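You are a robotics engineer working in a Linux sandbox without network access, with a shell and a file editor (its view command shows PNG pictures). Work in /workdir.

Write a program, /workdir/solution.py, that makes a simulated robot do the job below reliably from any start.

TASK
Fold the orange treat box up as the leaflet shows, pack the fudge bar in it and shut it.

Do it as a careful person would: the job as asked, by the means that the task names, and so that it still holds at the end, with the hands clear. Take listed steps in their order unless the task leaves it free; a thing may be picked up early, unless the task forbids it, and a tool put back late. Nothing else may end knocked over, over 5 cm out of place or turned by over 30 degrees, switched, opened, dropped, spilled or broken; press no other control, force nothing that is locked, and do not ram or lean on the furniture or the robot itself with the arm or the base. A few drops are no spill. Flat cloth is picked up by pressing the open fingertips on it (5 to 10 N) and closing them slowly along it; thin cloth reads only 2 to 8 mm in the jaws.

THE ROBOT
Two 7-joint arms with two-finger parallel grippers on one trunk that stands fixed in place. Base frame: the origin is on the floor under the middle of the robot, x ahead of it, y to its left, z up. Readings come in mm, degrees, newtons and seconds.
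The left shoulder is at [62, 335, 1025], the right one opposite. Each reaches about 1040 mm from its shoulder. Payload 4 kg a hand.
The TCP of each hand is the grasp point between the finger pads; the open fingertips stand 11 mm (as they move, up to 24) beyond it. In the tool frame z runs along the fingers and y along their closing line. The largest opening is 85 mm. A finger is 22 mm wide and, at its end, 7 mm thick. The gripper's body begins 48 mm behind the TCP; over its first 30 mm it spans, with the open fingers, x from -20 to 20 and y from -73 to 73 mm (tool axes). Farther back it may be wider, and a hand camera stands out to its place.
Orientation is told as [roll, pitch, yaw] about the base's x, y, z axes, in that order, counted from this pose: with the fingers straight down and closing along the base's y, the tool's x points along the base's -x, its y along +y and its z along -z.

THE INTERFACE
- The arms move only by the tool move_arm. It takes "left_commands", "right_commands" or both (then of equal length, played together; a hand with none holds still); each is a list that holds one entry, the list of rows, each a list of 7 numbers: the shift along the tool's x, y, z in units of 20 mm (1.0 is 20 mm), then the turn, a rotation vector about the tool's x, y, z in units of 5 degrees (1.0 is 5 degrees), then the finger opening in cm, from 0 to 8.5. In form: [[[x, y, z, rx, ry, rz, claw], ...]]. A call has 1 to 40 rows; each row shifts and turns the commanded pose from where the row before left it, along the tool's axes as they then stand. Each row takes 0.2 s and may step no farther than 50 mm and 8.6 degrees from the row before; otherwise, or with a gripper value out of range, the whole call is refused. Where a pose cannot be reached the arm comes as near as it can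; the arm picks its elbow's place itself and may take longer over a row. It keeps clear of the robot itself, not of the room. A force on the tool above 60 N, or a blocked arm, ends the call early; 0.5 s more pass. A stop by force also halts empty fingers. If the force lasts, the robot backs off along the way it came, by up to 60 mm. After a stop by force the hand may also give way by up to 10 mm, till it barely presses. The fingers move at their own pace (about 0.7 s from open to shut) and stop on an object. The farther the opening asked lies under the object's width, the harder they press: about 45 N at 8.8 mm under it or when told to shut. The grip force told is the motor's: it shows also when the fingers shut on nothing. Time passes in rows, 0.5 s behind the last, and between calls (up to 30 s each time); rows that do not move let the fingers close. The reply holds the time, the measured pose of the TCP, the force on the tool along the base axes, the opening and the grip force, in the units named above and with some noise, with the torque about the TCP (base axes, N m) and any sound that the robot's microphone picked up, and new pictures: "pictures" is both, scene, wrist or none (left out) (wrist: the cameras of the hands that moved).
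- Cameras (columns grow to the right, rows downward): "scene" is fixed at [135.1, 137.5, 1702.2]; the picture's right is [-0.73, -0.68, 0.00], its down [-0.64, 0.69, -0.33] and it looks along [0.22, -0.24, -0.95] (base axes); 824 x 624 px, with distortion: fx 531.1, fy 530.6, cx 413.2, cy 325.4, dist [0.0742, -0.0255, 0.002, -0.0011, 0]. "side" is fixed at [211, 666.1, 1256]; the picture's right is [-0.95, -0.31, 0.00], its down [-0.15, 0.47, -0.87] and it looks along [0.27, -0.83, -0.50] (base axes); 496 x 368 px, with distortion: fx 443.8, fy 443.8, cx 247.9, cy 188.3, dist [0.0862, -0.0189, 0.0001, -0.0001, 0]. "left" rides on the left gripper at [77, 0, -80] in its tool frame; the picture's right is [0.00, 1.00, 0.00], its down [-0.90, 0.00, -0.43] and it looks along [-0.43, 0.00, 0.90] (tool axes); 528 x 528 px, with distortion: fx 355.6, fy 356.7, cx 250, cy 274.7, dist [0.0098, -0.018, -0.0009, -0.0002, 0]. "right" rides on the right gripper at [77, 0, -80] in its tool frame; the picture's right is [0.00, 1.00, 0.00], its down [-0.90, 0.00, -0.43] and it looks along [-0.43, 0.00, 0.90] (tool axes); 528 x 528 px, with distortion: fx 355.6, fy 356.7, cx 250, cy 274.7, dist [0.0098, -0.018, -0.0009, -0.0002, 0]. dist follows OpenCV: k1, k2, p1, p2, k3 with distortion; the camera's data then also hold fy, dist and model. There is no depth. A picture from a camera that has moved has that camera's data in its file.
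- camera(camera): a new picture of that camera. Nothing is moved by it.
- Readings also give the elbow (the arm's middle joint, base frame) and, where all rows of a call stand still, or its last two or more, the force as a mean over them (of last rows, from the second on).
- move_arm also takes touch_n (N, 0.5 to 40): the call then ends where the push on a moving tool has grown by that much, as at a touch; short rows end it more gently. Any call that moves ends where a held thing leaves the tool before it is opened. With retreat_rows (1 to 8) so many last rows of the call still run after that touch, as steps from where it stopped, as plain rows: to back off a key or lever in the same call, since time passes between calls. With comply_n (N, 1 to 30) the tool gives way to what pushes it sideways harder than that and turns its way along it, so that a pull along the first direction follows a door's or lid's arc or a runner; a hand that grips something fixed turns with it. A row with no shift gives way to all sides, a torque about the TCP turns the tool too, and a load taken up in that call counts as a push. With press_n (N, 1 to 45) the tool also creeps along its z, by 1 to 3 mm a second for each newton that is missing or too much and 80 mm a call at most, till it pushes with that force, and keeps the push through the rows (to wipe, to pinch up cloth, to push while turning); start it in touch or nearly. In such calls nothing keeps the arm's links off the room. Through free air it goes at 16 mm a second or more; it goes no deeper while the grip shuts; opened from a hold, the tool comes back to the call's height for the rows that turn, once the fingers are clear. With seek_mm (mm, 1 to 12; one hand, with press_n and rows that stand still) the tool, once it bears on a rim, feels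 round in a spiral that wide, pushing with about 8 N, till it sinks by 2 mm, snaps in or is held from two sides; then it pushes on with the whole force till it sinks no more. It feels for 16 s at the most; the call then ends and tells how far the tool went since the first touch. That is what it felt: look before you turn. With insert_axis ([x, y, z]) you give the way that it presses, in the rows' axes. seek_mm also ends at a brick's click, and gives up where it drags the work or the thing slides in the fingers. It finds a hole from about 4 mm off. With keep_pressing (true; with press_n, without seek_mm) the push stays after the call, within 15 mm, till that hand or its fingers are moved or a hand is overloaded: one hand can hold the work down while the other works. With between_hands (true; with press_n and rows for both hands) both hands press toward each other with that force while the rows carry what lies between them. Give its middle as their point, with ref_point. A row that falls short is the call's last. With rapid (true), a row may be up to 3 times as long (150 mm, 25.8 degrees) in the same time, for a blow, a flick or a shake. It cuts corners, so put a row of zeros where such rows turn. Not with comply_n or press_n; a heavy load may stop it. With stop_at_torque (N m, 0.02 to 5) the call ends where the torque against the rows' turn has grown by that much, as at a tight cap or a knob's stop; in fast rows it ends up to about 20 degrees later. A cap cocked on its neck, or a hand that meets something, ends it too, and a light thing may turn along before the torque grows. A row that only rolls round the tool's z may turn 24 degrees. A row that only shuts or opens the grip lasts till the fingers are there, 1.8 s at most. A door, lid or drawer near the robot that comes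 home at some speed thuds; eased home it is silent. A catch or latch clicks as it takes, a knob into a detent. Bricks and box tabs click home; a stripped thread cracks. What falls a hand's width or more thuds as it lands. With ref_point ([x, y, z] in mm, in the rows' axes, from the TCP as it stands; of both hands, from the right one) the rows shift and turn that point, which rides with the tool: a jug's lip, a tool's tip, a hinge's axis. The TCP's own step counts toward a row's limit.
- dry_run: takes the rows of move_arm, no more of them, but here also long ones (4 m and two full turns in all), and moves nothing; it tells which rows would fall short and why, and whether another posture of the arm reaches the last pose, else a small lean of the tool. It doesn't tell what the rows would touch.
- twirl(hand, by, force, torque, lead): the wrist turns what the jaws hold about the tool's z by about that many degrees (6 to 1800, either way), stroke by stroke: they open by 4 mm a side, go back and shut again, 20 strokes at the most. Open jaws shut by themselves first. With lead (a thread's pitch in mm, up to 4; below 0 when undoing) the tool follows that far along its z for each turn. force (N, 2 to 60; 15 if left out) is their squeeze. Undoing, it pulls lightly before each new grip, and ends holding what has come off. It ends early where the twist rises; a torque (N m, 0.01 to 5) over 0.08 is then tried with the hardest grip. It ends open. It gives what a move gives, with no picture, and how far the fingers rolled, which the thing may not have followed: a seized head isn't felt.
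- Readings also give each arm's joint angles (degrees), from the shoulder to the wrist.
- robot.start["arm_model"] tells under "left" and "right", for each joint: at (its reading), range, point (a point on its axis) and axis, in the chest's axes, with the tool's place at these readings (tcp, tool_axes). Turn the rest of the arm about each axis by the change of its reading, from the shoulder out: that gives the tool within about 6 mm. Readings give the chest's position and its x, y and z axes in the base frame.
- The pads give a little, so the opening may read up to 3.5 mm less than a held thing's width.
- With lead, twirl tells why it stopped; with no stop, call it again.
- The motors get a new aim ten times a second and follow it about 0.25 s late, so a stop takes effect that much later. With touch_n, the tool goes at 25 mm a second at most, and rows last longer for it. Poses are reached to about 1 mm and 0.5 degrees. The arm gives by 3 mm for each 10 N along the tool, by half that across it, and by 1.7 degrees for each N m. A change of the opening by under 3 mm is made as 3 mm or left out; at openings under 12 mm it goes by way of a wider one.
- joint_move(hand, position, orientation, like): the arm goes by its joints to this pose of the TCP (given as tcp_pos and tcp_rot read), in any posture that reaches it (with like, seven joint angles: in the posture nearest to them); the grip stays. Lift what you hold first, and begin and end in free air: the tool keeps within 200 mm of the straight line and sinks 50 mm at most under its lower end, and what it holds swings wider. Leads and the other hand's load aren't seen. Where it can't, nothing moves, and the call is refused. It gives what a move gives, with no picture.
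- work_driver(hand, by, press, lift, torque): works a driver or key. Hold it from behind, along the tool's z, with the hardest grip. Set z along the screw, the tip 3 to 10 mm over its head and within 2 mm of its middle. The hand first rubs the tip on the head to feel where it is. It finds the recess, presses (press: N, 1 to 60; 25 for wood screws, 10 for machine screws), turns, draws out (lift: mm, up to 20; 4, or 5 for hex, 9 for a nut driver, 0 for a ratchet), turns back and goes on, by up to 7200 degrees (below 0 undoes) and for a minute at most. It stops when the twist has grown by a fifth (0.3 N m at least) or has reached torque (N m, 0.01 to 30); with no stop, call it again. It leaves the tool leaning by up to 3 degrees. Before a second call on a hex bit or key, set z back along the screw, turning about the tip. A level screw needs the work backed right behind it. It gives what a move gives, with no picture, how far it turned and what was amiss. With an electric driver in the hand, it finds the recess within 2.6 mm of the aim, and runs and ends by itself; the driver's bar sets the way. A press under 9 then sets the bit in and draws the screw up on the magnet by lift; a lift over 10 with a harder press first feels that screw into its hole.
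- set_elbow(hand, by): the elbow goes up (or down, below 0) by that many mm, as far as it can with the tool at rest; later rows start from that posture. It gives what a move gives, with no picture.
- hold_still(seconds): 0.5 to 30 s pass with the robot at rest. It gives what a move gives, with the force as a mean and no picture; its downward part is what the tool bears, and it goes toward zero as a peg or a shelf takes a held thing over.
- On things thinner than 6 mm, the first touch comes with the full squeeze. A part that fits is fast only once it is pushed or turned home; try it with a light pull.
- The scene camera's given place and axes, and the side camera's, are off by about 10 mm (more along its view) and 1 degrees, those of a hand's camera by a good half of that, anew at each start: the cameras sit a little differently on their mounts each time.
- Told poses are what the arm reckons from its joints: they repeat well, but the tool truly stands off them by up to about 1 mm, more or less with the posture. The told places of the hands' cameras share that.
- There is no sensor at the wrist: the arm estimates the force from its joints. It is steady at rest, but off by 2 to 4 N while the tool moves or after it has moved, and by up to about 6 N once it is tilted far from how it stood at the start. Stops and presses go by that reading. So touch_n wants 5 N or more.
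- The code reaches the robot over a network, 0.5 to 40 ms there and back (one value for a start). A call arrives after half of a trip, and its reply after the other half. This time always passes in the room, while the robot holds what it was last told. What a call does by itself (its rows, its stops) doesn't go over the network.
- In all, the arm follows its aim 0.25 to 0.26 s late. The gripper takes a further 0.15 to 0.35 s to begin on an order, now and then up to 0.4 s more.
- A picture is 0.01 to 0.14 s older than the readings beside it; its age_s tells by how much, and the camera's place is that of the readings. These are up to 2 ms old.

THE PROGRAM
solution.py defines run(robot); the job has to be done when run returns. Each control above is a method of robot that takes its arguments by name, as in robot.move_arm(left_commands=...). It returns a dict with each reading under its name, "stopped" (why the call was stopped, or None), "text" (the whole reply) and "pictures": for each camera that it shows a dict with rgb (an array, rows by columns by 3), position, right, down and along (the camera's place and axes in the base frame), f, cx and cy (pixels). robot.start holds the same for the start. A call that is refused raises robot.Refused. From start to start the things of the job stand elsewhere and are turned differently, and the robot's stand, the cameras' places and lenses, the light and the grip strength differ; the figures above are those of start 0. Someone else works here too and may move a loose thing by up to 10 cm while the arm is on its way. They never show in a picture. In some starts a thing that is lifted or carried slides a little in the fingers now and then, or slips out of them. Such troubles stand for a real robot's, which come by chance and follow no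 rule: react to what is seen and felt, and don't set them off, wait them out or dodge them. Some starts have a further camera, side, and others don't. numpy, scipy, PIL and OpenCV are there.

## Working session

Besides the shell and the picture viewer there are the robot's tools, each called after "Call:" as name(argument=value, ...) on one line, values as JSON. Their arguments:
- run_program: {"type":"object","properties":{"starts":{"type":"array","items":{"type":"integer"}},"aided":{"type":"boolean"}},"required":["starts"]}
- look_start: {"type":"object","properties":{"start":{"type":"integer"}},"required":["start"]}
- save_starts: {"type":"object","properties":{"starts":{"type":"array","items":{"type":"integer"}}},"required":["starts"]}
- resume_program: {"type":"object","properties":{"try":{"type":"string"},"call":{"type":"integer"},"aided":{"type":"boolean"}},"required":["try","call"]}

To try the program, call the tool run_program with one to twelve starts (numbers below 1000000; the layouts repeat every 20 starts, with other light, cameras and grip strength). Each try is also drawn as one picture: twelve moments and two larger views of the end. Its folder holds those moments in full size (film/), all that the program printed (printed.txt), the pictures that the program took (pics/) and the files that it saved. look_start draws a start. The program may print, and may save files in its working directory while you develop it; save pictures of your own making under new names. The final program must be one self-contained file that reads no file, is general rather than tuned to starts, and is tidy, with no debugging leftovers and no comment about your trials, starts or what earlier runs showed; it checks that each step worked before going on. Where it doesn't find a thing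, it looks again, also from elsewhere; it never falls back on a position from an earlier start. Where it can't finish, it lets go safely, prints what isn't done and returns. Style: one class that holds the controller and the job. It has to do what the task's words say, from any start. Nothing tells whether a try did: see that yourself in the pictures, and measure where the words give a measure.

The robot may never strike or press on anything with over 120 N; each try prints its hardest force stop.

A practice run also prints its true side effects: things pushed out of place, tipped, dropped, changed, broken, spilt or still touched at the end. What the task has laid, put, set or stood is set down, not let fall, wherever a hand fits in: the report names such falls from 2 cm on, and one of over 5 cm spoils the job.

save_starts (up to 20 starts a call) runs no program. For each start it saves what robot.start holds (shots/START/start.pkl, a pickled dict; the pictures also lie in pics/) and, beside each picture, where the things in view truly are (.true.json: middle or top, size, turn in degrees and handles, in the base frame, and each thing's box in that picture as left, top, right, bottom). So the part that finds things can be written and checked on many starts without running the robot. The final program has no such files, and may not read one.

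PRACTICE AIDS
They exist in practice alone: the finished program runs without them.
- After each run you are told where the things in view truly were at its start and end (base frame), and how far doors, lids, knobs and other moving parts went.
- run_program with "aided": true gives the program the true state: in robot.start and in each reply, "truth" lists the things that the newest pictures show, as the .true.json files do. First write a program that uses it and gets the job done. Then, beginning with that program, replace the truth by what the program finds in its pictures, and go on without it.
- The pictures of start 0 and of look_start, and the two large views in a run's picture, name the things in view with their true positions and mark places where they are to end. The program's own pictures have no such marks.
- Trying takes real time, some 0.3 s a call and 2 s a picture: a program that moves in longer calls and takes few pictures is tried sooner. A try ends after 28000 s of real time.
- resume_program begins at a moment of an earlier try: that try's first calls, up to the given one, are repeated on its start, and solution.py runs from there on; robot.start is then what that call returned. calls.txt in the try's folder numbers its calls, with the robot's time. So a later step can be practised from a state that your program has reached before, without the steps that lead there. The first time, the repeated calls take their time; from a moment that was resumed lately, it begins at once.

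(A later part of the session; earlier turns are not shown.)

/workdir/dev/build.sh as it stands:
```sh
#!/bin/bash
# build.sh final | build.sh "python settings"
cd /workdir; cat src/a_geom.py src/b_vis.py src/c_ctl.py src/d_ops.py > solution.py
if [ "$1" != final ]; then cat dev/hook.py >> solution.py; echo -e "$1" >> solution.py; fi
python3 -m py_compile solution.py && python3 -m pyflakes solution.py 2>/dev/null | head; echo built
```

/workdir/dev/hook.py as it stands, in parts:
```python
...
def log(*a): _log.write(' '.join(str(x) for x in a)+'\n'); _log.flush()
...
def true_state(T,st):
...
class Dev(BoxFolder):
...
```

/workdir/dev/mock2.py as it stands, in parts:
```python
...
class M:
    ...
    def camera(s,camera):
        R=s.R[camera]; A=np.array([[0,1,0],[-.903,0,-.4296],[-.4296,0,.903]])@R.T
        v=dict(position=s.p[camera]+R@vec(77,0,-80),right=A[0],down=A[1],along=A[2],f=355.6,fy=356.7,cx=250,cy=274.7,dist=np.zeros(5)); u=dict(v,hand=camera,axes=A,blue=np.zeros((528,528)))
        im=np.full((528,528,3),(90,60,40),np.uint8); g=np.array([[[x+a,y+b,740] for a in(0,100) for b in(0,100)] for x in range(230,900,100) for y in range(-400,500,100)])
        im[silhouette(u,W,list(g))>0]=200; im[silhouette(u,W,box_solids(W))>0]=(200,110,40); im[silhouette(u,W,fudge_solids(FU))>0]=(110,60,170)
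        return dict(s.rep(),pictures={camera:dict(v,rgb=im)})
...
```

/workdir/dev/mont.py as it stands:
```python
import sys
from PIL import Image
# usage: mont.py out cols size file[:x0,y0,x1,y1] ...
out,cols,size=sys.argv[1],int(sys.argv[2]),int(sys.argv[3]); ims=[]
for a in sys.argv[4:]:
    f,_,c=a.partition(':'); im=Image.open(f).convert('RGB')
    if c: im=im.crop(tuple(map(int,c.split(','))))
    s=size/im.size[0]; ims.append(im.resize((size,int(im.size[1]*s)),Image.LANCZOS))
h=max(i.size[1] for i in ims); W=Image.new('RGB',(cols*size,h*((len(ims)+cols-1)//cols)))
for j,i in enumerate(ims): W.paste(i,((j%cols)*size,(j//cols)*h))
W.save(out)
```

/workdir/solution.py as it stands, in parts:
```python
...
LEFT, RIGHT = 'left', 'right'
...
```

Call:
run_program(starts=[106,107,108,109,110,111])

```text
start 106: the program ran to its end; ended at 952 s after 385 calls; force stops 0; side effects: none; picture: runs/089_start106/film.png
truly, at the start (base frame, mm): orange treat box middle [465.0, -168.0, 741.0], turned 22.0 degrees; fudge bar middle [415.0, 212.0, 751.0], turned 29.0 degrees; orange treat box inside top [463.0, -164.0, 743.0], turned 22.0 degrees; orange treat box left front ear middle [394.0, -278.0, 741.0], turned to -0.0 degrees (shut 90.0, open 0.0); orange treat box front wall middle [494.0, -239.0, 741.0], turned to 0.0 degrees (shut 90.0, open 0.0); orange treat box left outer wall middle [360.0, -211.0, 741.0], turned to -0.0 degrees (shut 90.0, open 0.0); orange treat box left wall top middle [335.0, -221.0, 741.0], turned to 0.0 degrees (shut 90.0, open 0.0); orange treat box right front ear middle [593.0, -197.0, 741.0], turned to -0.0 degrees (shut 90.0, open 0.0); orange treat box left inner wall middle [309.0, -232.0,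 741.0], turned to 0.0 degrees (shut 90.0, open 0.0); orange treat box tuck flap middle [380.0, 40.0, 741.0], turned to -0.0 degrees (shut 90.0, open 0.0); orange treat box right outer wall middle [569.0, -125.0, 741.0], turned to -0.0 degrees (shut 90.0, open 0.0); orange treat box left back ear middle [337.0, -138.0, 741.0], turned to 0.0 degrees (shut 90.0, open 0.0); orange treat box back wall middle [436.0, -96.0, 741.0], turned to -0.0 degrees (shut 90.0, open 0.0); orange treat box right lid wing middle [494.0, 10.0, 741.0], turned to 0.0 degrees (shut 90.0, open 0.0); orange treat box right wall top middle [595.0, -114.0, 741.0], turned to 0.0 degrees (shut 90.0, open 0.0); orange treat box lid middle [407.0, -27.0, 741.0], turned to -0.0 degrees (shut 90.0, open 0.0)
truly, at the end (base frame, mm): orange treat box middle [495.0, 2.0, 741.0], turned -91.0 degrees; fudge bar middle [487.0, 0.0, 754.0], turned -90.0 degrees; orange treat box inside top [499.0, 1.0, 743.0], turned -91.0 degrees; orange treat box back wall middle [547.0, 1.0, 766.0], turned to 91.1 degrees (shut 90.0, open 0.0); orange treat box lid middle [496.0, 2.0, 788.0], turned to 91.5 degrees (shut 90.0, open 0.0); orange treat box left wall top middle [496.0, 87.0, 790.0], turned to 91.6 degrees (shut 90.0, open 0.0); orange treat box left back ear middle [526.0, 86.0, 764.0], turned to 89.4 degrees (shut 90.0, open 0.0); orange treat box left lid wing middle [496.0, 79.0, 771.0], turned to 88.6 degrees (shut 90.0, open 0.0); orange treat box left inner wall middle [496.0, 83.0, 766.0], turned to 87.5 degrees (shut 90.0, open 0.0); orange treat box right wall top middle [495.0, -84.0, 791.0], turned to 85.8 degrees (shut 90.0, open 0.0); orange treat box left outer wall middle [496.0, 90.0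, 766.0], turned to 89.4 degrees (shut 90.0, open 0.0); orange treat box right back ear middle [524.0, -84.0, 764.0], turned to 89.5 degrees (shut 90.0, open 0.0); orange treat box right lid wing middle [495.0, -76.0, 771.0], turned to 88.6 degrees (shut 90.0, open 0.0); orange treat box right inner wall middle [495.0, -80.0, 767.0], turned to 93.4 degrees (shut 90.0, open 0.0); orange treat box left front ear middle [466.0, 87.0, 765.0], turned to 89.4 degrees (shut 90.0, open 0.0); orange treat box right outer wall middle [495.0, -87.0, 766.0], turned to 89.4 degrees (shut 90.0, open 0.0)
truly, parts that move: orange treat box left front ear turns from 90 (shut) to 0 (open) degrees: -0 at the start, -4.1 to 172 on the way, 89.4 at the end; orange treat box front wall turns from 90 (shut) to 0 (open) degrees: 0 at the start, 0 to 137.2 on the way, 89.3 at the end; orange treat box left outer wall turns from 90 (shut) to 0 (open) degrees: -0 at the start, -0.1 to 90.6 on the way, 89.4 at the end; orange treat box left wall top turns from 90 (shut) to 0 (open) degrees: 0 at the start, -2.4 to 92.8 on the way, 91.6 at the end; orange treat box right front ear turns from 90 (shut) to 0 (open) degrees: -0 at the start, -4.1 to 172 on the way, 89.4 at the end; orange treat box left inner wall turns from 90 (shut) to 0 (open) degrees: 0 at the start, 0 to 110.8 on the way, 87.5 at the end; orange treat box tuck flap turns from 90 (shut) to 0 (open) degrees: -0 at the start, -0 to 109.6 on the way, 87.9 at the end; orange treat box right outer wall turns from 90 (shut) to 0 (open) degrees: -0 at the start, -0.1 to 90.6 on the way, 89.4 at the end
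The box is folded, packed and shut.

start 107: the program ran to its end; ended at 965 s after 410 calls; force stops 0; side effects: none; picture: runs/089_start107/film.png
truly, at the start (base frame, mm): orange treat box middle [414.0, -85.0, 741.0], turned -133.0 degrees; fudge bar middle [373.0, 108.0, 751.0], turned 106.0 degrees; orange treat box inside top [417.0, -88.0, 743.0], turned -133.0 degrees; orange treat box left front ear middle [431.0, 45.0, 741.0], turned to -0.0 degrees (shut 90.0, open 0.0); orange treat box left inner wall middle [528.0, 39.0, 741.0], turned to 0.0 degrees (shut 90.0, open 0.0); orange treat box left wall top middle [509.0, 19.0, 741.0], turned to 0.0 degrees (shut 90.0, open 0.0); orange treat box left outer wall middle [491.0, -2.0, 741.0], turned to -0.0 degrees (shut 90.0, open 0.0); orange treat box right lid wing middle [463.0, -259.0, 741.0], turned to 0.0 degrees (shut 90.0, open 0.0); orange treat box front wall middle [358.0, -33.0, 741.0], turned to 0.0 degrees (shut 90.0, open 0.0); orange treat box right back ear middle [397.0, -215.0, 741.0], turned to 0.0 degrees (shut 90.0, open 0.0); orange treat box lid middle [527.0, -188.0, 741.0], turned to -0.0 degrees (shut 90.0, open 0.0); orange treat box tuck flap middle [579.0, -237.0, 741.0], turned to -0.0 degrees (shut 90.0, open 0.0); orange treat box left back ear middle [543.0, -57.0, 741.0], turned to 0.0 degrees (shut 90.0, open 0.0); orange treat box back wall middle [471.0, -137.0, 741.0], turned to -0.0 degrees (shut 90.0, open 0.0); orange treat box right outer wall middle [338.0, -168.0, 741.0], turned to -0.0 degrees (shut 90.0, open 0.0); orange treat box right wall top middle [319.0, -189.0, 741.0], turned to 0.0 degrees (shut 90.0, open 0.0)
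truly, at the end (base frame, mm): orange treat box middle [491.0, 0.0, 741.0], turned -89.0 degrees; fudge bar middle [482.0, -2.0, 754.0], turned 91.0 degrees; orange treat box inside top [495.0, 1.0, 743.0], turned -89.0 degrees; orange treat box back wall middle [543.0, 1.0, 766.0], turned to 91.1 degrees (shut 90.0, open 0.0); orange treat box lid middle [492.0, 0.0, 788.0], turned to 91.5 degrees (shut 90.0, open 0.0); orange treat box left wall top middle [490.0, 86.0, 790.0], turned to 90.7 degrees (shut 90.0, open 0.0); orange treat box left back ear middle [520.0, 86.0, 764.0], turned to 89.4 degrees (shut 90.0, open 0.0); orange treat box left lid wing middle [490.0, 78.0, 771.0], turned to 88.6 degrees (shut 90.0, open 0.0); orange treat box left inner wall middle [490.0, 82.0, 766.0], turned to 88.5 degrees (shut 90.0, open 0.0); orange treat box right wall top middle [492.0, -85.0, 791.0], turned to 87.5 degrees (shut 90.0, open 0.0); orange treat box left outer wall middle [490.0, 89.0, 766.0], turned to 89.4 degrees (shut 90.0, open 0.0); orange treat box right back ear middle [521.0, -84.0, 764.0], turned to 89.4 degrees (shut 90.0, open 0.0); orange treat box right lid wing middle [492.0, -77.0, 771.0], turned to 88.6 degrees (shut 90.0, open 0.0); orange treat box right inner wall middle [492.0, -81.0, 767.0], turned to 91.6 degrees (shut 90.0, open 0.0); orange treat box left front ear middle [460.0, 85.0, 765.0], turned to 89.4 degrees (shut 90.0, open 0.0); orange treat box right outer wall middle [492.0, -88.0, 766.0], turned to 89.4 degrees (shut 90.0, open 0.0)
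truly, parts that move: orange treat box left front ear turns from 90 (shut) to 0 (open) degrees: -0 at the start, -4.1 to 172 on the way, 89.4 at the end; orange treat box left inner wall turns from 90 (shut) to 0 (open) degrees: 0 at the start, 0 to 109.3 on the way, 88.5 at the end; orange treat box left wall top turns from 90 (shut) to 0 (open) degrees: 0 at the start, -2.4 to 92.1 on the way, 90.7 at the end; orange treat box left outer wall turns from 90 (shut) to 0 (open) degrees: -0 at the start, -0.1 to 90.7 on the way, 89.4 at the end; orange treat box right lid wing turns from 90 (shut) to 0 (open) degrees: 0 at the start, -0.4 to 95.5 on the way, 88.6 at the end; orange treat box front wall turns from 90 (shut) to 0 (open) degrees: 0 at the start, 0 to 137.1 on the way, 89.3 at the end; orange treat box right back ear turns from 90 (shut) to 0 (open) degrees: 0 at the start, -1.1 to 161.5 on the way, 89.4 at the end; orange treat box lid turns from 90 (shut) to 0 (open) degrees: -0 at the start, -1.3 to 91.5 on the way, 91.5 at the end
The box is folded, packed and shut.

start 108: the program ran to its end; ended at 978 s after 417 calls; force stops 0; side effects: none; picture: runs/089_start108/film.png
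truly, at the start (base frame, mm): orange treat box middle [435.0, -151.0, 741.0], turned 148.0 degrees; fudge bar middle [403.0, 123.0, 751.0], turned 153.0 degrees; orange treat box inside top [433.0, -155.0, 743.0], turned 148.0 degrees; orange treat box right front ear middle [384.0, -30.0, 741.0], turned to -0.0 degrees (shut 90.0, open 0.0); orange treat box front wall middle [476.0, -86.0, 741.0], turned to 0.0 degrees (shut 90.0, open 0.0); orange treat box right outer wall middle [339.0, -91.0, 741.0], turned to -0.0 degrees (shut 90.0, open 0.0); orange treat box right wall top middle [316.0, -76.0, 741.0], turned to -0.0 degrees (shut 90.0, open 0.0); orange treat box right inner wall middle [293.0, -61.0, 741.0], turned to -0.0 degrees (shut 90.0, open 0.0); orange treat box left lid wing middle [432.0, -332.0, 741.0], turned to 0.0 degrees (shut 90.0, open 0.0); orange treat box left back ear middle [485.0, -273.0, 741.0], turned to 0.0 degrees (shut 90.0, open 0.0); orange treat box left front ear middle [566.0, -145.0, 741.0], turned to -0.0 degrees (shut 90.0, open 0.0); orange treat box lid middle [353.0, -280.0, 741.0], turned to -0.0 degrees (shut 90.0, open 0.0); orange treat box back wall middle [394.0, -216.0, 741.0], turned to -0.0 degrees (shut 90.0, open 0.0); orange treat box left outer wall middle [530.0, -212.0, 741.0], turned to -0.0 degrees (shut 90.0, open 0.0); orange treat box left wall top middle [554.0, -227.0, 741.0], turned to 0.0 degrees (shut 90.0, open 0.0); orange treat box left inner wall middle [577.0, -241.0, 741.0], turned to 0.0 degrees (shut 90.0, open 0.0)
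truly, at the end (base frame, mm): orange treat box middle [492.0, 3.0, 741.0], turned -91.0 degrees; fudge bar middle [483.0, 2.0, 754.0], turned 89.0 degrees; orange treat box inside top [496.0, 3.0, 743.0], turned -91.0 degrees; orange treat box back wall middle [545.0, 2.0, 766.0], turned to 91.1 degrees (shut 90.0, open 0.0); orange treat box lid middle [493.0, 3.0, 788.0], turned to 91.5 degrees (shut 90.0, open 0.0); orange treat box left wall top middle [494.0, 88.0, 791.0], turned to 88.6 degrees (shut 90.0, open 0.0); orange treat box left back ear middle [523.0, 88.0, 764.0], turned to 89.4 degrees (shut 90.0, open 0.0); orange treat box left lid wing middle [494.0, 80.0, 771.0], turned to 88.6 degrees (shut 90.0, open 0.0); orange treat box left inner wall middle [494.0, 84.0, 767.0], turned to 90.5 degrees (shut 90.0, open 0.0); orange treat box left outer wall middle [494.0, 92.0, 766.0], turned to 89.4 degrees (shut 90.0, open 0.0); orange treat box right wall top middle [491.0, -82.0, 791.0], turned to 88.0 degrees (shut 90.0, open 0.0); orange treat box right back ear middle [521.0, -83.0, 764.0], turned to 89.4 degrees (shut 90.0, open 0.0); orange treat box right lid wing middle [492.0, -74.0, 771.0], turned to 88.6 degrees (shut 90.0, open 0.0); orange treat box right inner wall middle [491.0, -78.0, 767.0], turned to 91.2 degrees (shut 90.0, open 0.0); orange treat box left front ear middle [464.0, 89.0, 765.0], turned to 89.4 degrees (shut 90.0, open 0.0); orange treat box right outer wall middle [491.0, -86.0, 766.0], turned to 89.4 degrees (shut 90.0, open 0.0)
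truly, parts that move: orange treat box right front ear turns from 90 (shut) to 0 (open) degrees: -0 at the start, -3.5 to 172 on the way, 89.4 at the end; orange treat box front wall turns from 90 (shut) to 0 (open) degrees: 0 at the start, 0 to 136.8 on the way, 89.4 at the end; orange treat box right outer wall turns from 90 (shut) to 0 (open) degrees: -0 at the start, -0 to 90.5 on the way, 89.4 at the end; orange treat box right wall top turns from 90 (shut) to 0 (open) degrees: -0 at the start, -3 to 94.7 on the way, 88 at the end; orange treat box right inner wall turns from 90 (shut) to 0 (open) degrees: -0 at the start, -0 to 104.1 on the way, 91.2 at the end; orange treat box left lid wing turns from 90 (shut) to 0 (open) degrees: 0 at the start, 0 to 95.6 on the way, 88.6 at the end; orange treat box left back ear turns from 90 (shut) to 0 (open) degrees: 0 at the start, -1.4 to 159.4 on the way, 89.4 at the end; orange treat box left front ear turns from 90 (shut) to 0 (open) degrees: -0 at the start, -3.5 to 172 on the way, 89.4 at the end
The box is folded, packed and shut.

start 109: the program ran to its end; ended at 924 s after 383 calls; force stops 0; side effects: none; picture: runs/089_start109/film.png
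truly, at the start (base frame, mm): orange treat box middle [502.0, -31.0, 741.0], turned -20.0 degrees; fudge bar middle [432.0, 211.0, 751.0], turned -139.0 degrees; orange treat box inside top [504.0, -27.0, 743.0], turned -20.0 degrees; orange treat box right front ear middle [577.0, -139.0, 741.0], turned to -0.0 degrees (shut 90.0, open 0.0); orange treat box front wall middle [476.0, -103.0, 741.0], turned to 0.0 degrees (shut 90.0, open 0.0); orange treat box left lid wing middle [466.0, 146.0, 741.0], turned to 0.0 degrees (shut 90.0, open 0.0); orange treat box tuck flap middle [580.0, 179.0, 741.0], turned to -0.0 degrees (shut 90.0, open 0.0); orange treat box lid middle [555.0, 112.0, 741.0], turned to -0.0 degrees (shut 90.0, open 0.0); orange treat box right outer wall middle [608.0, -70.0, 741.0], turned to -0.0 degrees (shut 90.0, open 0.0); orange treat box right wall top middle [635.0, -79.0, 741.0], turned to 0.0 degrees (shut 90.0, open 0.0); orange treat box left front ear middle [375.0, -65.0, 741.0], turned to -0.0 degrees (shut 90.0, open 0.0); orange treat box right inner wall middle [660.0, -89.0, 741.0], turned to 0.0 degrees (shut 90.0, open 0.0); orange treat box left back ear middle [427.0, 77.0, 741.0], turned to 0.0 degrees (shut 90.0, open 0.0); orange treat box back wall middle [529.0, 41.0, 741.0], turned to -0.0 degrees (shut 90.0, open 0.0); orange treat box right lid wing middle [644.0, 81.0, 741.0], turned to 0.0 degrees (shut 90.0, open 0.0); orange treat box left outer wall middle [396.0, 8.0, 741.0], turned to -0.0 degrees (shut 90.0, open 0.0)
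truly, at the end (base frame, mm): orange treat box middle [496.0, 2.0, 741.0], turned -90.0 degrees; fudge bar middle [488.0, 2.0, 754.0], turned 91.0 degrees; orange treat box inside top [500.0, 2.0, 743.0], turned -90.0 degrees; orange treat box back wall middle [548.0, 2.0, 766.0], turned to 91.1 degrees (shut 90.0, open 0.0); orange treat box lid middle [497.0, 2.0, 788.0], turned to 91.5 degrees (shut 90.0, open 0.0); orange treat box left wall top middle [496.0, 87.0, 791.0], turned to 88.3 degrees (shut 90.0, open 0.0); orange treat box left back ear middle [526.0, 87.0, 764.0], turned to 89.4 degrees (shut 90.0, open 0.0); orange treat box left lid wing middle [496.0, 79.0, 771.0], turned to 88.6 degrees (shut 90.0, open 0.0); orange treat box left inner wall middle [496.0, 83.0, 767.0], turned to 90.8 degrees (shut 90.0, open 0.0); orange treat box left outer wall middle [496.0, 90.0, 766.0], turned to 89.4 degrees (shut 90.0, open 0.0); orange treat box right wall top middle [496.0, -83.0, 791.0], turned to 85.7 degrees (shut 90.0, open 0.0); orange treat box right back ear middle [526.0, -83.0, 764.0], turned to 89.5 degrees (shut 90.0, open 0.0); orange treat box right lid wing middle [496.0, -76.0, 771.0], turned to 88.6 degrees (shut 90.0, open 0.0); orange treat box right inner wall middle [496.0, -80.0, 767.0], turned to 93.5 degrees (shut 90.0, open 0.0); orange treat box left front ear middle [466.0, 87.0, 765.0], turned to 89.4 degrees (shut 90.0, open 0.0); orange treat box right outer wall middle [496.0, -87.0, 766.0], turned to 89.4 degrees (shut 90.0, open 0.0)
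truly, parts that move: orange treat box right front ear turns from 90 (shut) to 0 (open) degrees: -0 at the start, -3.8 to 172 on the way, 89.4 at the end; orange treat box front wall turns from 90 (shut) to 0 (open) degrees: 0 at the start, 0 to 137.1 on the way, 89.3 at the end; orange treat box left lid wing turns from 90 (shut) to 0 (open) degrees: 0 at the start, 0 to 95.5 on the way, 88.6 at the end; orange treat box tuck flap turns from 90 (shut) to 0 (open) degrees: -0 at the start, -0 to 108.1 on the way, 87.9 at the end; orange treat box lid turns from 90 (shut) to 0 (open) degrees: -0 at the start, -1.3 to 91.5 on the way, 91.5 at the end; orange treat box right outer wall turns from 90 (shut) to 0 (open) degrees: -0 at the start, -0.1 to 90.6 on the way, 89.4 at the end; orange treat box right wall top turns from 90 (shut) to 0 (open) degrees: 0 at the start, -2.9 to 91.8 on the way, 85.7 at the end; orange treat box left front ear turns from 90 (shut) to 0 (open) degrees: -0 at the start, -3.8 to 172 on the way, 89.4 at the end
The box is folded, packed and shut.

start 110: the program ran to its end; ended at 1151 s after 463 calls; force stops 0; side effects: none; picture: runs/089_start110/film.png
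truly, at the start (base frame, mm): orange treat box middle [423.0, -167.0, 741.0], turned -113.0 degrees; fudge bar middle [473.0, 133.0, 751.0], turned -99.0 degrees; orange treat box inside top [427.0, -169.0, 743.0], turned -113.0 degrees; orange treat box left inner wall middle [490.0, -13.0, 741.0], turned to 0.0 degrees (shut 90.0, open 0.0); orange treat box left wall top middle [479.0, -38.0, 741.0], turned to 0.0 degrees (shut 90.0, open 0.0); orange treat box left outer wall middle [468.0, -64.0, 741.0], turned to -0.0 degrees (shut 90.0, open 0.0); orange treat box left front ear middle [397.0, -39.0, 741.0], turned to -0.0 degrees (shut 90.0, open 0.0); orange treat box left back ear middle [536.0, -99.0, 741.0], turned to 0.0 degrees (shut 90.0, open 0.0); orange treat box right back ear middle [450.0, -296.0, 741.0], turned to 0.0 degrees (shut 90.0, open 0.0); orange treat box right wall top middle [367.0, -297.0, 741.0], turned to 0.0 degrees (shut 90.0, open 0.0); orange treat box right inner wall middle [356.0, -322.0, 741.0], turned to 0.0 degrees (shut 90.0, open 0.0); orange treat box right outer wall middle [378.0, -271.0, 741.0], turned to -0.0 degrees (shut 90.0, open 0.0); orange treat box right lid wing middle [527.0, -315.0, 741.0], turned to 0.0 degrees (shut 90.0, open 0.0); orange treat box back wall middle [494.0, -198.0, 741.0], turned to -0.0 degrees (shut 90.0, open 0.0); orange treat box right front ear middle [311.0, -236.0, 741.0], turned to -0.0 degrees (shut 90.0, open 0.0); orange treat box left lid wing middle [602.0, -142.0, 741.0], turned to 0.0 degrees (shut 90.0, open 0.0)
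truly, at the end (base frame, mm): orange treat box middle [488.0, 0.0, 741.0], turned -94.0 degrees; fudge bar middle [479.0, 1.0, 754.0], turned -94.0 degrees; orange treat box inside top [492.0, 0.0, 743.0], turned -94.0 degrees; orange treat box back wall middle [540.0, -3.0, 766.0], turned to 91.1 degrees (shut 90.0, open 0.0); orange treat box lid middle [489.0, 0.0, 788.0], turned to 91.5 degrees (shut 90.0, open 0.0); orange treat box left wall top middle [494.0, 85.0, 790.0], turned to 92.4 degrees (shut 90.0, open 0.0); orange treat box left back ear middle [523.0, 83.0, 764.0], turned to 89.4 degrees (shut 90.0, open 0.0); orange treat box left lid wing middle [494.0, 78.0, 771.0], turned to 88.6 degrees (shut 90.0, open 0.0); orange treat box left inner wall middle [494.0, 82.0, 766.0], turned to 86.8 degrees (shut 90.0, open 0.0); orange treat box right wall top middle [482.0, -85.0, 791.0], turned to 85.2 degrees (shut 90.0, open 0.0); orange treat box left outer wall middle [494.0, 89.0, 766.0], turned to 89.4 degrees (shut 90.0, open 0.0); orange treat box right back ear middle [511.0, -87.0, 764.0], turned to 89.5 degrees (shut 90.0, open 0.0); orange treat box right lid wing middle [483.0, -77.0, 771.0], turned to 88.6 degrees (shut 90.0, open 0.0); orange treat box right inner wall middle [482.0, -81.0, 767.0], turned to 94.0 degrees (shut 90.0, open 0.0); orange treat box left front ear middle [464.0, 88.0, 765.0], turned to 89.4 degrees (shut 90.0, open 0.0); orange treat box right outer wall middle [482.0, -88.0, 766.0], turned to 89.4 degrees (shut 90.0, open 0.0)
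truly, parts that move: orange treat box left inner wall turns from 90 (shut) to 0 (open) degrees: 0 at the start, -37 to 118.9 on the way, 86.8 at the end; orange treat box left wall top turns from 90 (shut) to 0 (open) degrees: 0 at the start, -3.1 to 93.8 on the way, 92.4 at the end; orange treat box left outer wall turns from 90 (shut) to 0 (open) degrees: -0 at the start, -0.1 to 90.5 on the way, 89.4 at the end; orange treat box left front ear turns from 90 (shut) to 0 (open) degrees: -0 at the start, -2.9 to 172 on the way, 89.4 at the end; orange treat box left back ear turns from 90 (shut) to 0 (open) degrees: 0 at the start, -1.4 to 162 on the way, 89.4 at the end; orange treat box right back ear turns from 90 (shut) to 0 (open) degrees: 0 at the start, -1.1 to 161.7 on the way, 89.5 at the end; orange treat box right wall top turns from 90 (shut) to 0 (open) degrees: 0 at the start, -2.7 to 92.4 on the way, 85.2 at the end; orange treat box right inner wall turns from 90 (shut) to 0 (open) degrees: 0 at the start, 0 to 107.6 on the way, 94 at the end
While locking the left wall: the inner wall has not rolled over.
The box is folded, packed and shut.

start 111: the program ran to its end; ended at 965 s after 405 calls; force stops 0; side effects: none; picture: runs/089_start111/film.png
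truly, at the start (base frame, mm): orange treat box middle [528.0, -183.0, 741.0], turned 20.0 degrees; fudge bar middle [494.0, 157.0, 751.0], turned -50.0 degrees; orange treat box inside top [527.0, -179.0, 743.0], turned 20.0 degrees; orange treat box right lid wing middle [566.0, -6.0, 741.0], turned to 0.0 degrees (shut 90.0, open 0.0); orange treat box tuck flap middle [453.0, 29.0, 741.0], turned to -0.0 degrees (shut 90.0, open 0.0); orange treat box lid middle [477.0, -39.0, 741.0], turned to -0.0 degrees (shut 90.0, open 0.0); orange treat box right back ear middle [604.0, -75.0, 741.0], turned to 0.0 degrees (shut 90.0, open 0.0); orange treat box back wall middle [502.0, -110.0, 741.0], turned to -0.0 degrees (shut 90.0, open 0.0); orange treat box left front ear middle [452.0, -290.0, 741.0], turned to -0.0 degrees (shut 90.0, open 0.0); orange treat box left outer wall middle [422.0, -221.0, 741.0], turned to -0.0 degrees (shut 90.0, open 0.0); orange treat box left wall top middle [396.0, -230.0, 741.0], turned to 0.0 degrees (shut 90.0, open 0.0); orange treat box left lid wing middle [388.0, -70.0, 741.0], turned to 0.0 degrees (shut 90.0, open 0.0); orange treat box front wall middle [554.0, -255.0, 741.0], turned to 0.0 degrees (shut 90.0, open 0.0); orange treat box left inner wall middle [370.0, -239.0, 741.0], turned to 0.0 degrees (shut 90.0, open 0.0); orange treat box left back ear middle [402.0, -147.0, 741.0], turned to 0.0 degrees (shut 90.0, open 0.0); orange treat box right outer wall middle [635.0, -145.0, 741.0], turned to -0.0 degrees (shut 90.0, open 0.0)
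truly, at the end (base frame, mm): orange treat box middle [494.0, 2.0, 741.0], turned -90.0 degrees; fudge bar middle [486.0, 1.0, 754.0], turned -89.0 degrees; orange treat box inside top [498.0, 2.0, 743.0], turned -90.0 degrees; orange treat box back wall middle [546.0, 2.0, 766.0], turned to 91.1 degrees (shut 90.0, open 0.0); orange treat box lid middle [494.0, 2.0, 788.0], turned to 91.5 degrees (shut 90.0, open 0.0); orange treat box left wall top middle [493.0, 87.0, 791.0], turned to 89.6 degrees (shut 90.0, open 0.0); orange treat box left back ear middle [523.0, 87.0, 764.0], turned to 89.4 degrees (shut 90.0, open 0.0); orange treat box left lid wing middle [494.0, 79.0, 771.0], turned to 88.6 degrees (shut 90.0, open 0.0); orange treat box left inner wall middle [493.0, 83.0, 767.0], turned to 89.6 degrees (shut 90.0, open 0.0); orange treat box left outer wall middle [493.0, 90.0, 766.0], turned to 89.4 degrees (shut 90.0, open 0.0); orange treat box right wall top middle [494.0, -84.0, 790.0], turned to 92.2 degrees (shut 90.0, open 0.0); orange treat box right back ear middle [523.0, -84.0, 764.0], turned to 89.4 degrees (shut 90.0, open 0.0); orange treat box right lid wing middle [494.0, -76.0, 771.0], turned to 88.6 degrees (shut 90.0, open 0.0); orange treat box right inner wall middle [494.0, -80.0, 766.0], turned to 86.9 degrees (shut 90.0, open 0.0); orange treat box left front ear middle [463.0, 87.0, 765.0], turned to 89.4 degrees (shut 90.0, open 0.0); orange treat box right outer wall middle [494.0, -87.0, 766.0], turned to 89.4 degrees (shut 90.0, open 0.0)
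truly, parts that move: orange treat box right lid wing turns from 90 (shut) to 0 (open) degrees: 0 at the start, -0.3 to 94.3 on the way, 88.6 at the end; orange treat box tuck flap turns from 90 (shut) to 0 (open) degrees: -0 at the start, -0 to 107.7 on the way, 87.9 at the end; orange treat box lid turns from 90 (shut) to 0 (open) degrees: -0 at the start, -0.9 to 91.5 on the way, 91.5 at the end; orange treat box right back ear turns from 90 (shut) to 0 (open) degrees: 0 at the start, -1 to 163 on the way, 89.4 at the end; orange treat box back wall turns from 90 (shut) to 0 (open) degrees: -0 at the start, -0 to 135.3 on the way, 91.1 at the end; orange treat box left front ear turns from 90 (shut) to 0 (open) degrees: -0 at the start, -3.6 to 172 on the way, 89.4 at the end; orange treat box left outer wall turns from 90 (shut) to 0 (open) degrees: -0 at the start, -0.1 to 90.6 on the way, 89.4 at the end; orange treat box left wall top turns from 90 (shut) to 0 (open) degrees: 0 at the start, -2 to 90.8 on the way, 89.6 at the end
The box is folded, packed and shut.
```

```bash
cd /workdir; cp solution.py dev/solution_089.py; ls runs/089_start110/pics | grep png | awk -F_ '$1>230' | tr '\n' ' '; echo; grep -n "camera" runs/089_start110/calls.txt | awk '{print $1}' | cut -d: -f2 | awk '$1>190' | tr '\n' ' '
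```

```text
232_left.png 233_right.png 247_left.png 248_right.png 251_right.png 252_left.png 264_left.png 265_right.png 269_right.png 270_left.png 287_left.png 288_right.png 291_left.png 292_right.png 312_left.png 313_right.png 316_right.png 317_left.png 335_left.png 336_right.png 340_right.png 341_left.png 355_left.png 356_right.png 359_right.png 360_left.png 378_left.png 379_right.png 382_right.png 383_left.png 400_left.png 401_right.png 404_right.png 405_left.png 421_left.png 422_right.png 429_left.png 431_left.png 433_left.png 435_left.png 449_right.png 456_left.png 457_right.png 461_left.png 462_right.png 478_left.png 479_right.png 482_left.png 483_right.png 493_left.png 494_right.png 497_left.png 498_right.png 512_left.png 513_right.png 515_left.png 
192 193 196 197 210 211 214 215 226 227 230 231 247 248 251 252 270 271 274 275 292 293 296 297 310 311 314 315 332 333 336 337 353 354 357 358 373 374 380 382 384 386 400 407 408 411 412 428 429 432 433 442 443 446 447 460 461 463 
```

```bash
cd /workdir && P=runs/089_start110/pics; C=110,40,430,360; python3 dev/mont.py /tmp/m1.png 4 345 $P/264_left.png:$C $P/287_left.png:$C $P/312_left.png:$C $P/317_left.png:0,40,360,400 $P/335_left.png:$C $P/341_left.png:0,40,360,400 $P/355_left.png:$C $P/360_left.png:0,40,360,400 $P/378_left.png:$C $P/383_left.png:0,40,360,400 $P/400_left.png:$C $P/405_left.png:0,40,360,400
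```

```text
(no output)
```

View /tmp/m1.png

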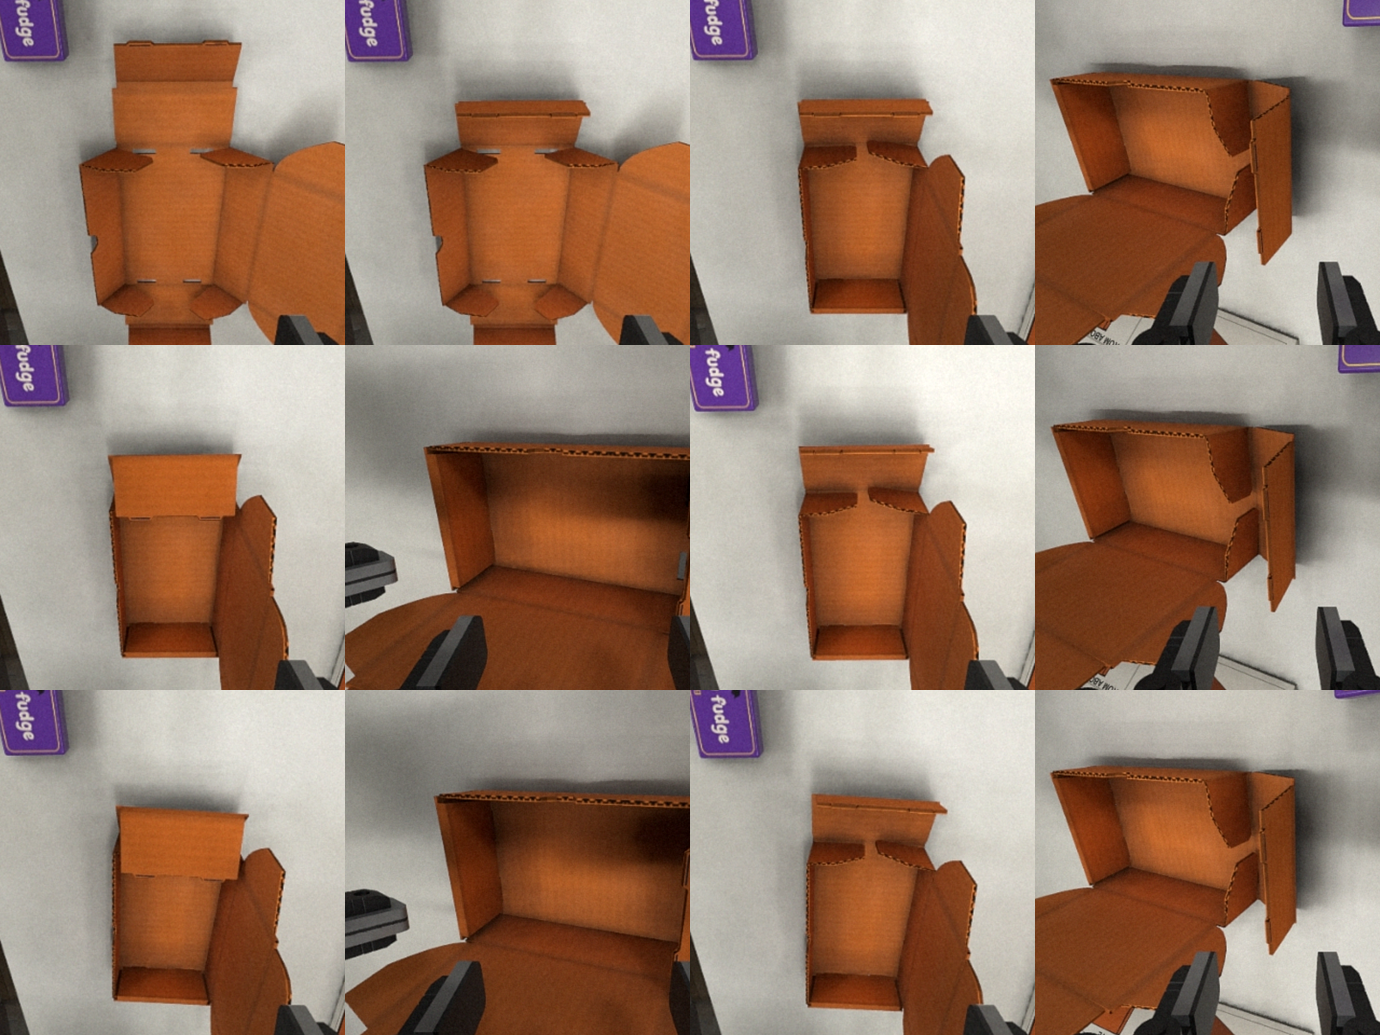

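```bash
cd /workdir && awk '($1>=251 && $1<=293) || ($1>=314 && $1<=333) || ($1>=357 && $1<=374) {printf "%s:%s(%.1f) ", $1, substr($4,1,3), $2-p} {p=$2}' runs/089_start110/calls.txt; echo; ls runs/089_start110; cat runs/089_start110/pics/317_left.json | head -c 600
```

```text
251:cam(0.0) 252:cam(0.0) 253:mov(1.1) 254:mov(1.1) 255:mov(4.8) 256:mov(0.7) 257:mov(0.7) 258:mov(1.1) 259:mov(3.1) 260:mov(2.7) 261:mov(3.8) 262:mov(1.5) 263:mov(2.7) 264:mov(3.5) 265:mov(2.7) 266:mov(1.1) 267:mov(1.7) 268:joi(0.9) 269:joi(12.1) 270:cam(0.0) 271:cam(0.0) 272:mov(8.9) 273:mov(1.6) 274:cam(0.0) 275:cam(0.1) 276:mov(1.0) 277:mov(1.4) 278:mov(1.1) 279:mov(3.8) 280:mov(2.7) 281:mov(2.9) 282:mov(1.5) 283:mov(2.8) 284:mov(3.1) 285:mov(2.7) 286:mov(1.3) 287:mov(1.2) 288:mov(0.7) 289:mov(1.6) 290:joi(11.9) 291:joi(12.0) 292:cam(0.0) 293:cam(0.1) 314:cam(0.0) 315:cam(0.0) 316:mov(0.9) 317:mov(1.3) 318:mov(1.1) 319:mov(3.2) 320:mov(2.7) 321:mov(2.9) 322:mov(1.5) 323:mov(1.5) 324:mov(1.5) 325:mov(1.6) 326:mov(1.5) 327:mov(2.5) 328:mov(2.5) 329:mov(1.9) 330:joi(11.8) 331:joi(12.0) 332:cam(0.0) 333:cam(0.0) 357:cam(0.0) 358:cam(0.0) 359:mov(1.1) 360:mov(1.3) 361:mov(1.1) 362:mov(3.2) 363:mov(2.7) 364:mov(2.9) 365:mov(1.5) 366:mov(2.7) 367:mov(3.1) 368:mov(2.7) 369:mov(1.1) 370:mov(1.7) 371:joi(12.1) 372:joi(12.0) 373:cam(0.0) 374:cam(0.0) 
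calls.txt
film
film.png
pics
printed.txt
solution.py
{"position": [400.0, 234.6, 960.5], "right": [0.029, 0.8668, -0.4979], "down": [0.8545, 0.237, 0.4623], "along": [0.5187, -0.4388, -0.7337], "f": 355.6, "cx": 250.0, "cy": 274.7, "fy": 356.7, "dist": [0.0098, -0.018, -0.0009, -0.0002, 0], "model": "radial", "age_s": 0.048}
```

```bash
cd /workdir && cat > dev/peek.py <<'EOF'
FINE=('left outer','left top','left inner','left front ear','left back ear','front','back')
def run(robot):
    d=Dev(robot); r=robot.start
    for h in (LEFT,RIGHT): log(h,r[h+'_tcp_pos'],r[h+'_tcp_rot'],r[h+'_width'],r[h+'_grasp_force'],r[h+'_wrist_force'])
    T={}
    for c in ('left','right','scene'):
        d.robot.camera(camera=c); T.update(d.spy.seen)
    t=true_state(T,d.state); log('box',round(t['x'],1),round(t['y'],1),round(t['yaw'],1),' '.join(f'{AB[h]}={t[h]:.1f}' for h in FINE))
EOF
dev/build.sh "" && cat dev/peek.py >> solution.py
```

```text
built
```

Call:
resume_program(try="089_start110", call=282, aided=true)

```text
start 110: the program ran to its end; ended at 684 s after 3 calls; force stops 0; side effects: treat box right roll is still touched; treat box left side is still touched; treat box left inner is still touched; picture: runs/090_start110/film.png
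truly, at the start (base frame, mm): orange treat box middle [423.0, -167.0, 741.0], turned -113.0 degrees; fudge bar middle [473.0, 133.0, 751.0], turned -99.0 degrees; orange treat box inside top [427.0, -169.0, 743.0], turned -113.0 degrees; orange treat box left inner wall middle [490.0, -13.0, 741.0], turned to 0.0 degrees (shut 90.0, open 0.0); orange treat box left wall top middle [479.0, -38.0, 741.0], turned to 0.0 degrees (shut 90.0, open 0.0); orange treat box left outer wall middle [468.0, -64.0, 741.0], turned to -0.0 degrees (shut 90.0, open 0.0); orange treat box left front ear middle [397.0, -39.0, 741.0], turned to -0.0 degrees (shut 90.0, open 0.0); orange treat box left back ear middle [536.0, -99.0, 741.0], turned to 0.0 degrees (shut 90.0, open 0.0); orange treat box right back ear middle [450.0, -296.0, 741.0], turned to 0.0 degrees (shut 90.0, open 0.0); orange treat box right wall top middle [367.0, -297.0, 741.0], turned to 0.0 degrees (shut 90.0, open 0.0); orange treat box right inner wall middle [356.0, -322.0, 741.0], turned to 0.0 degrees (shut 90.0, open 0.0); orange treat box right outer wall middle [378.0, -271.0, 741.0], turned to -0.0 degrees (shut 90.0, open 0.0); orange treat box right lid wing middle [527.0, -315.0, 741.0], turned to 0.0 degrees (shut 90.0, open 0.0); orange treat box back wall middle [494.0, -198.0, 741.0], turned to -0.0 degrees (shut 90.0, open 0.0); orange treat box right front ear middle [311.0, -236.0, 741.0], turned to -0.0 degrees (shut 90.0, open 0.0); orange treat box left lid wing middle [602.0, -142.0, 741.0], turned to 0.0 degrees (shut 90.0, open 0.0)
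truly, at the end (base frame, mm): orange treat box middle [490.0, 1.0, 741.0], turned -90.0 degrees; fudge bar middle [380.0, 214.0, 751.0], turned -90.0 degrees; orange treat box inside top [494.0, 1.0, 743.0], turned -90.0 degrees; orange treat box left wall top middle [490.0, 86.0, 792.0], turned to 60.6 degrees (shut 90.0, open 0.0); orange treat box left inner wall middle [490.0, 83.0, 770.0], turned to 118.9 degrees (shut 90.0, open 0.0); orange treat box left outer wall middle [490.0, 90.0, 766.0], turned to 90.5 degrees (shut 90.0, open 0.0); orange treat box right wall top middle [491.0, -83.0, 791.0], turned to 89.2 degrees (shut 90.0, open 0.0); orange treat box left front ear middle [460.0, 86.0, 765.0], turned to 89.9 degrees (shut 90.0, open 0.0); orange treat box left back ear middle [521.0, 86.0, 766.0], turned to 89.9 degrees (shut 90.0, open 0.0); orange treat box right inner wall middle [491.0, -80.0, 766.0], turned to 89.9 degrees (shut 90.0, open 0.0); orange treat box right outer wall middle [491.0, -87.0, 766.0], turned to 90.5 degrees (shut 90.0, open 0.0); orange treat box right front ear middle [460.0, -83.0, 765.0], turned to 90.1 degrees (shut 90.0, open 0.0); orange treat box right back ear middle [521.0, -83.0, 766.0], turned to 90.0 degrees (shut 90.0, open 0.0); orange treat box right lid wing middle [548.0, -93.0, 843.0], turned to 0.2 degrees (shut 90.0, open 0.0); orange treat box left lid wing middle [548.0, 96.0, 843.0], turned to 0.1 degrees (shut 90.0, open 0.0); orange treat box front wall middle [437.0, 1.0, 766.0], turned to 88.5 degrees (shut 90.0, open 0.0)
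truly, parts that move: orange treat box left inner wall turns from 90 (shut) to 0 (open) degrees: 0 at the start, 0 to 118.9 on the way, 118.9 at the end; orange treat box left wall top turns from 90 (shut) to 0 (open) degrees: 0 at the start, -3.1 to 62 on the way, 60.6 at the end; orange treat box left outer wall turns from 90 (shut) to 0 (open) degrees: -0 at the start, -0.1 to 90.5 on the way, 90.5 at the end; orange treat box left front ear turns from 90 (shut) to 0 (open) degrees: -0 at the start, -2.9 to 172 on the way, 89.9 at the end; orange treat box left back ear turns from 90 (shut) to 0 (open) degrees: 0 at the start, -1.4 to 162 on the way, 89.9 at the end; orange treat box right back ear turns from 90 (shut) to 0 (open) degrees: 0 at the start, -1.1 to 161.7 on the way, 90 at the end; orange treat box right wall top turns from 90 (shut) to 0 (open) degrees: 0 at the start, -2.7 to 92.4 on the way, 89.2 at the end; orange treat box right inner wall turns from 90 (shut) to 0 (open) degrees: 0 at the start, 0 to 107.6 on the way, 89.9 at the end
```

Call:
resume_program(try="089_start110", call=271, aided=true)

```text
start 110: the program ran to its end; ended at 659 s after 3 calls; force stops 0; side effects: none; picture: runs/091_start110/film.png
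truly, at the start (base frame, mm): orange treat box middle [423.0, -167.0, 741.0], turned -113.0 degrees; fudge bar middle [473.0, 133.0, 751.0], turned -99.0 degrees; orange treat box inside top [427.0, -169.0, 743.0], turned -113.0 degrees; orange treat box left inner wall middle [490.0, -13.0, 741.0], turned to 0.0 degrees (shut 90.0, open 0.0); orange treat box left wall top middle [479.0, -38.0, 741.0], turned to 0.0 degrees (shut 90.0, open 0.0); orange treat box left outer wall middle [468.0, -64.0, 741.0], turned to -0.0 degrees (shut 90.0, open 0.0); orange treat box left front ear middle [397.0, -39.0, 741.0], turned to -0.0 degrees (shut 90.0, open 0.0); orange treat box left back ear middle [536.0, -99.0, 741.0], turned to 0.0 degrees (shut 90.0, open 0.0); orange treat box right back ear middle [450.0, -296.0, 741.0], turned to 0.0 degrees (shut 90.0, open 0.0); orange treat box right wall top middle [367.0, -297.0, 741.0], turned to 0.0 degrees (shut 90.0, open 0.0); orange treat box right inner wall middle [356.0, -322.0, 741.0], turned to 0.0 degrees (shut 90.0, open 0.0); orange treat box right outer wall middle [378.0, -271.0, 741.0], turned to -0.0 degrees (shut 90.0, open 0.0); orange treat box right lid wing middle [527.0, -315.0, 741.0], turned to 0.0 degrees (shut 90.0, open 0.0); orange treat box back wall middle [494.0, -198.0, 741.0], turned to -0.0 degrees (shut 90.0, open 0.0); orange treat box right front ear middle [311.0, -236.0, 741.0], turned to -0.0 degrees (shut 90.0, open 0.0); orange treat box left lid wing middle [602.0, -142.0, 741.0], turned to 0.0 degrees (shut 90.0, open 0.0)
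truly, at the end (base frame, mm): orange treat box middle [490.0, 1.0, 741.0], turned -90.0 degrees; fudge bar middle [380.0, 214.0, 751.0], turned -90.0 degrees; orange treat box inside top [494.0, 1.0, 743.0], turned -90.0 degrees; orange treat box tuck flap middle [551.0, 1.0, 913.0], turned to 1.3 degrees (shut 90.0, open 0.0); orange treat box right lid wing middle [548.0, -93.0, 843.0], turned to 0.2 degrees (shut 90.0, open 0.0); orange treat box left lid wing middle [548.0, 96.0, 843.0], turned to 0.1 degrees (shut 90.0, open 0.0); orange treat box left inner wall middle [490.0, 139.0, 795.0], turned to 26.8 degrees (shut 90.0, open 0.0); orange treat box right wall top middle [490.0, -84.0, 791.0], turned to 89.2 degrees (shut 90.0, open 0.0); orange treat box lid middle [548.0, 1.0, 841.0], turned to -0.4 degrees (shut 90.0, open 0.0); orange treat box left wall top middle [490.0, 135.0, 768.0], turned to 29.0 degrees (shut 90.0, open 0.0); orange treat box right outer wall middle [490.0, -87.0, 766.0], turned to 89.4 degrees (shut 90.0, open 0.0); orange treat box right inner wall middle [490.0, -80.0, 767.0], turned to 89.9 degrees (shut 90.0, open 0.0); orange treat box right front ear middle [460.0, -84.0, 765.0], turned to 89.4 degrees (shut 90.0, open 0.0); orange treat box left front ear middle [460.0, 87.0, 765.0], turned to 88.3 degrees (shut 90.0, open 0.0); orange treat box right back ear middle [521.0, -84.0, 766.0], turned to 89.4 degrees (shut 90.0, open 0.0); orange treat box left back ear middle [522.0, 90.0, 766.0], turned to 81.0 degrees (shut 90.0, open 0.0)
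truly, parts that move: orange treat box left inner wall turns from 90 (shut) to 0 (open) degrees: 0 at the start, 0 to 96.4 on the way, 26.8 at the end; orange treat box left wall top turns from 90 (shut) to 0 (open) degrees: 0 at the start, -3.1 to 62 on the way, 29 at the end; orange treat box left outer wall turns from 90 (shut) to 0 (open) degrees: -0 at the start, -0.1 to 90.3 on the way, 28.7 at the end; orange treat box left front ear turns from 90 (shut) to 0 (open) degrees: -0 at the start, -2.9 to 172 on the way, 88.3 at the end; orange treat box left back ear turns from 90 (shut) to 0 (open) degrees: 0 at the start, -1.4 to 162 on the way, 81 at the end; orange treat box right back ear turns from 90 (shut) to 0 (open) degrees: 0 at the start, -1.1 to 161.7 on the way, 89.4 at the end; orange treat box right wall top turns from 90 (shut) to 0 (open) degrees: 0 at the start, -2.7 to 92.4 on the way, 89.2 at the end; orange treat box right inner wall turns from 90 (shut) to 0 (open) degrees: 0 at the start, 0 to 107.6 on the way, 89.9 at the end
```

```bash
cd /workdir && cat runs/090_start110/log.txt runs/091_start110/log.txt; ls runs/090_start110/pics
```

```text
left [484.0, 86.6, 786.1] [0.1, -5.9, 0.1] 9.1 24.2 [1.2, 1.3, -0.5]
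right [484.3, -82.1, 816.5] [0.3, -5.9, 0.1] 0.0 32.2 [-1.0, -2.2, 17.2]
box 490.4 1.3 -89.7 lO=90.5 lT=60.6 lI=118.9 lfe=89.9 lbe=89.9 F=88.5 B=0.0
left [471.2, 134.3, 1020.7] [0.1, -12.1, -90.0] 85.1 0.0 [1.6, 0.0, -1.0]
right [471.4, -130.3, 1020.2] [-0.2, -11.8, 90.1] 85.1 0.1 [-0.4, -0.7, 1.3]
box 490.0 1.1 -90.0 lO=0.0 lT=29.0 lI=26.8 lfe=88.3 lbe=81.0 F=0.0 B=0.0
326_left.json
326_left.png
327_right.json
327_right.png
328_scene.json
328_scene.png
```

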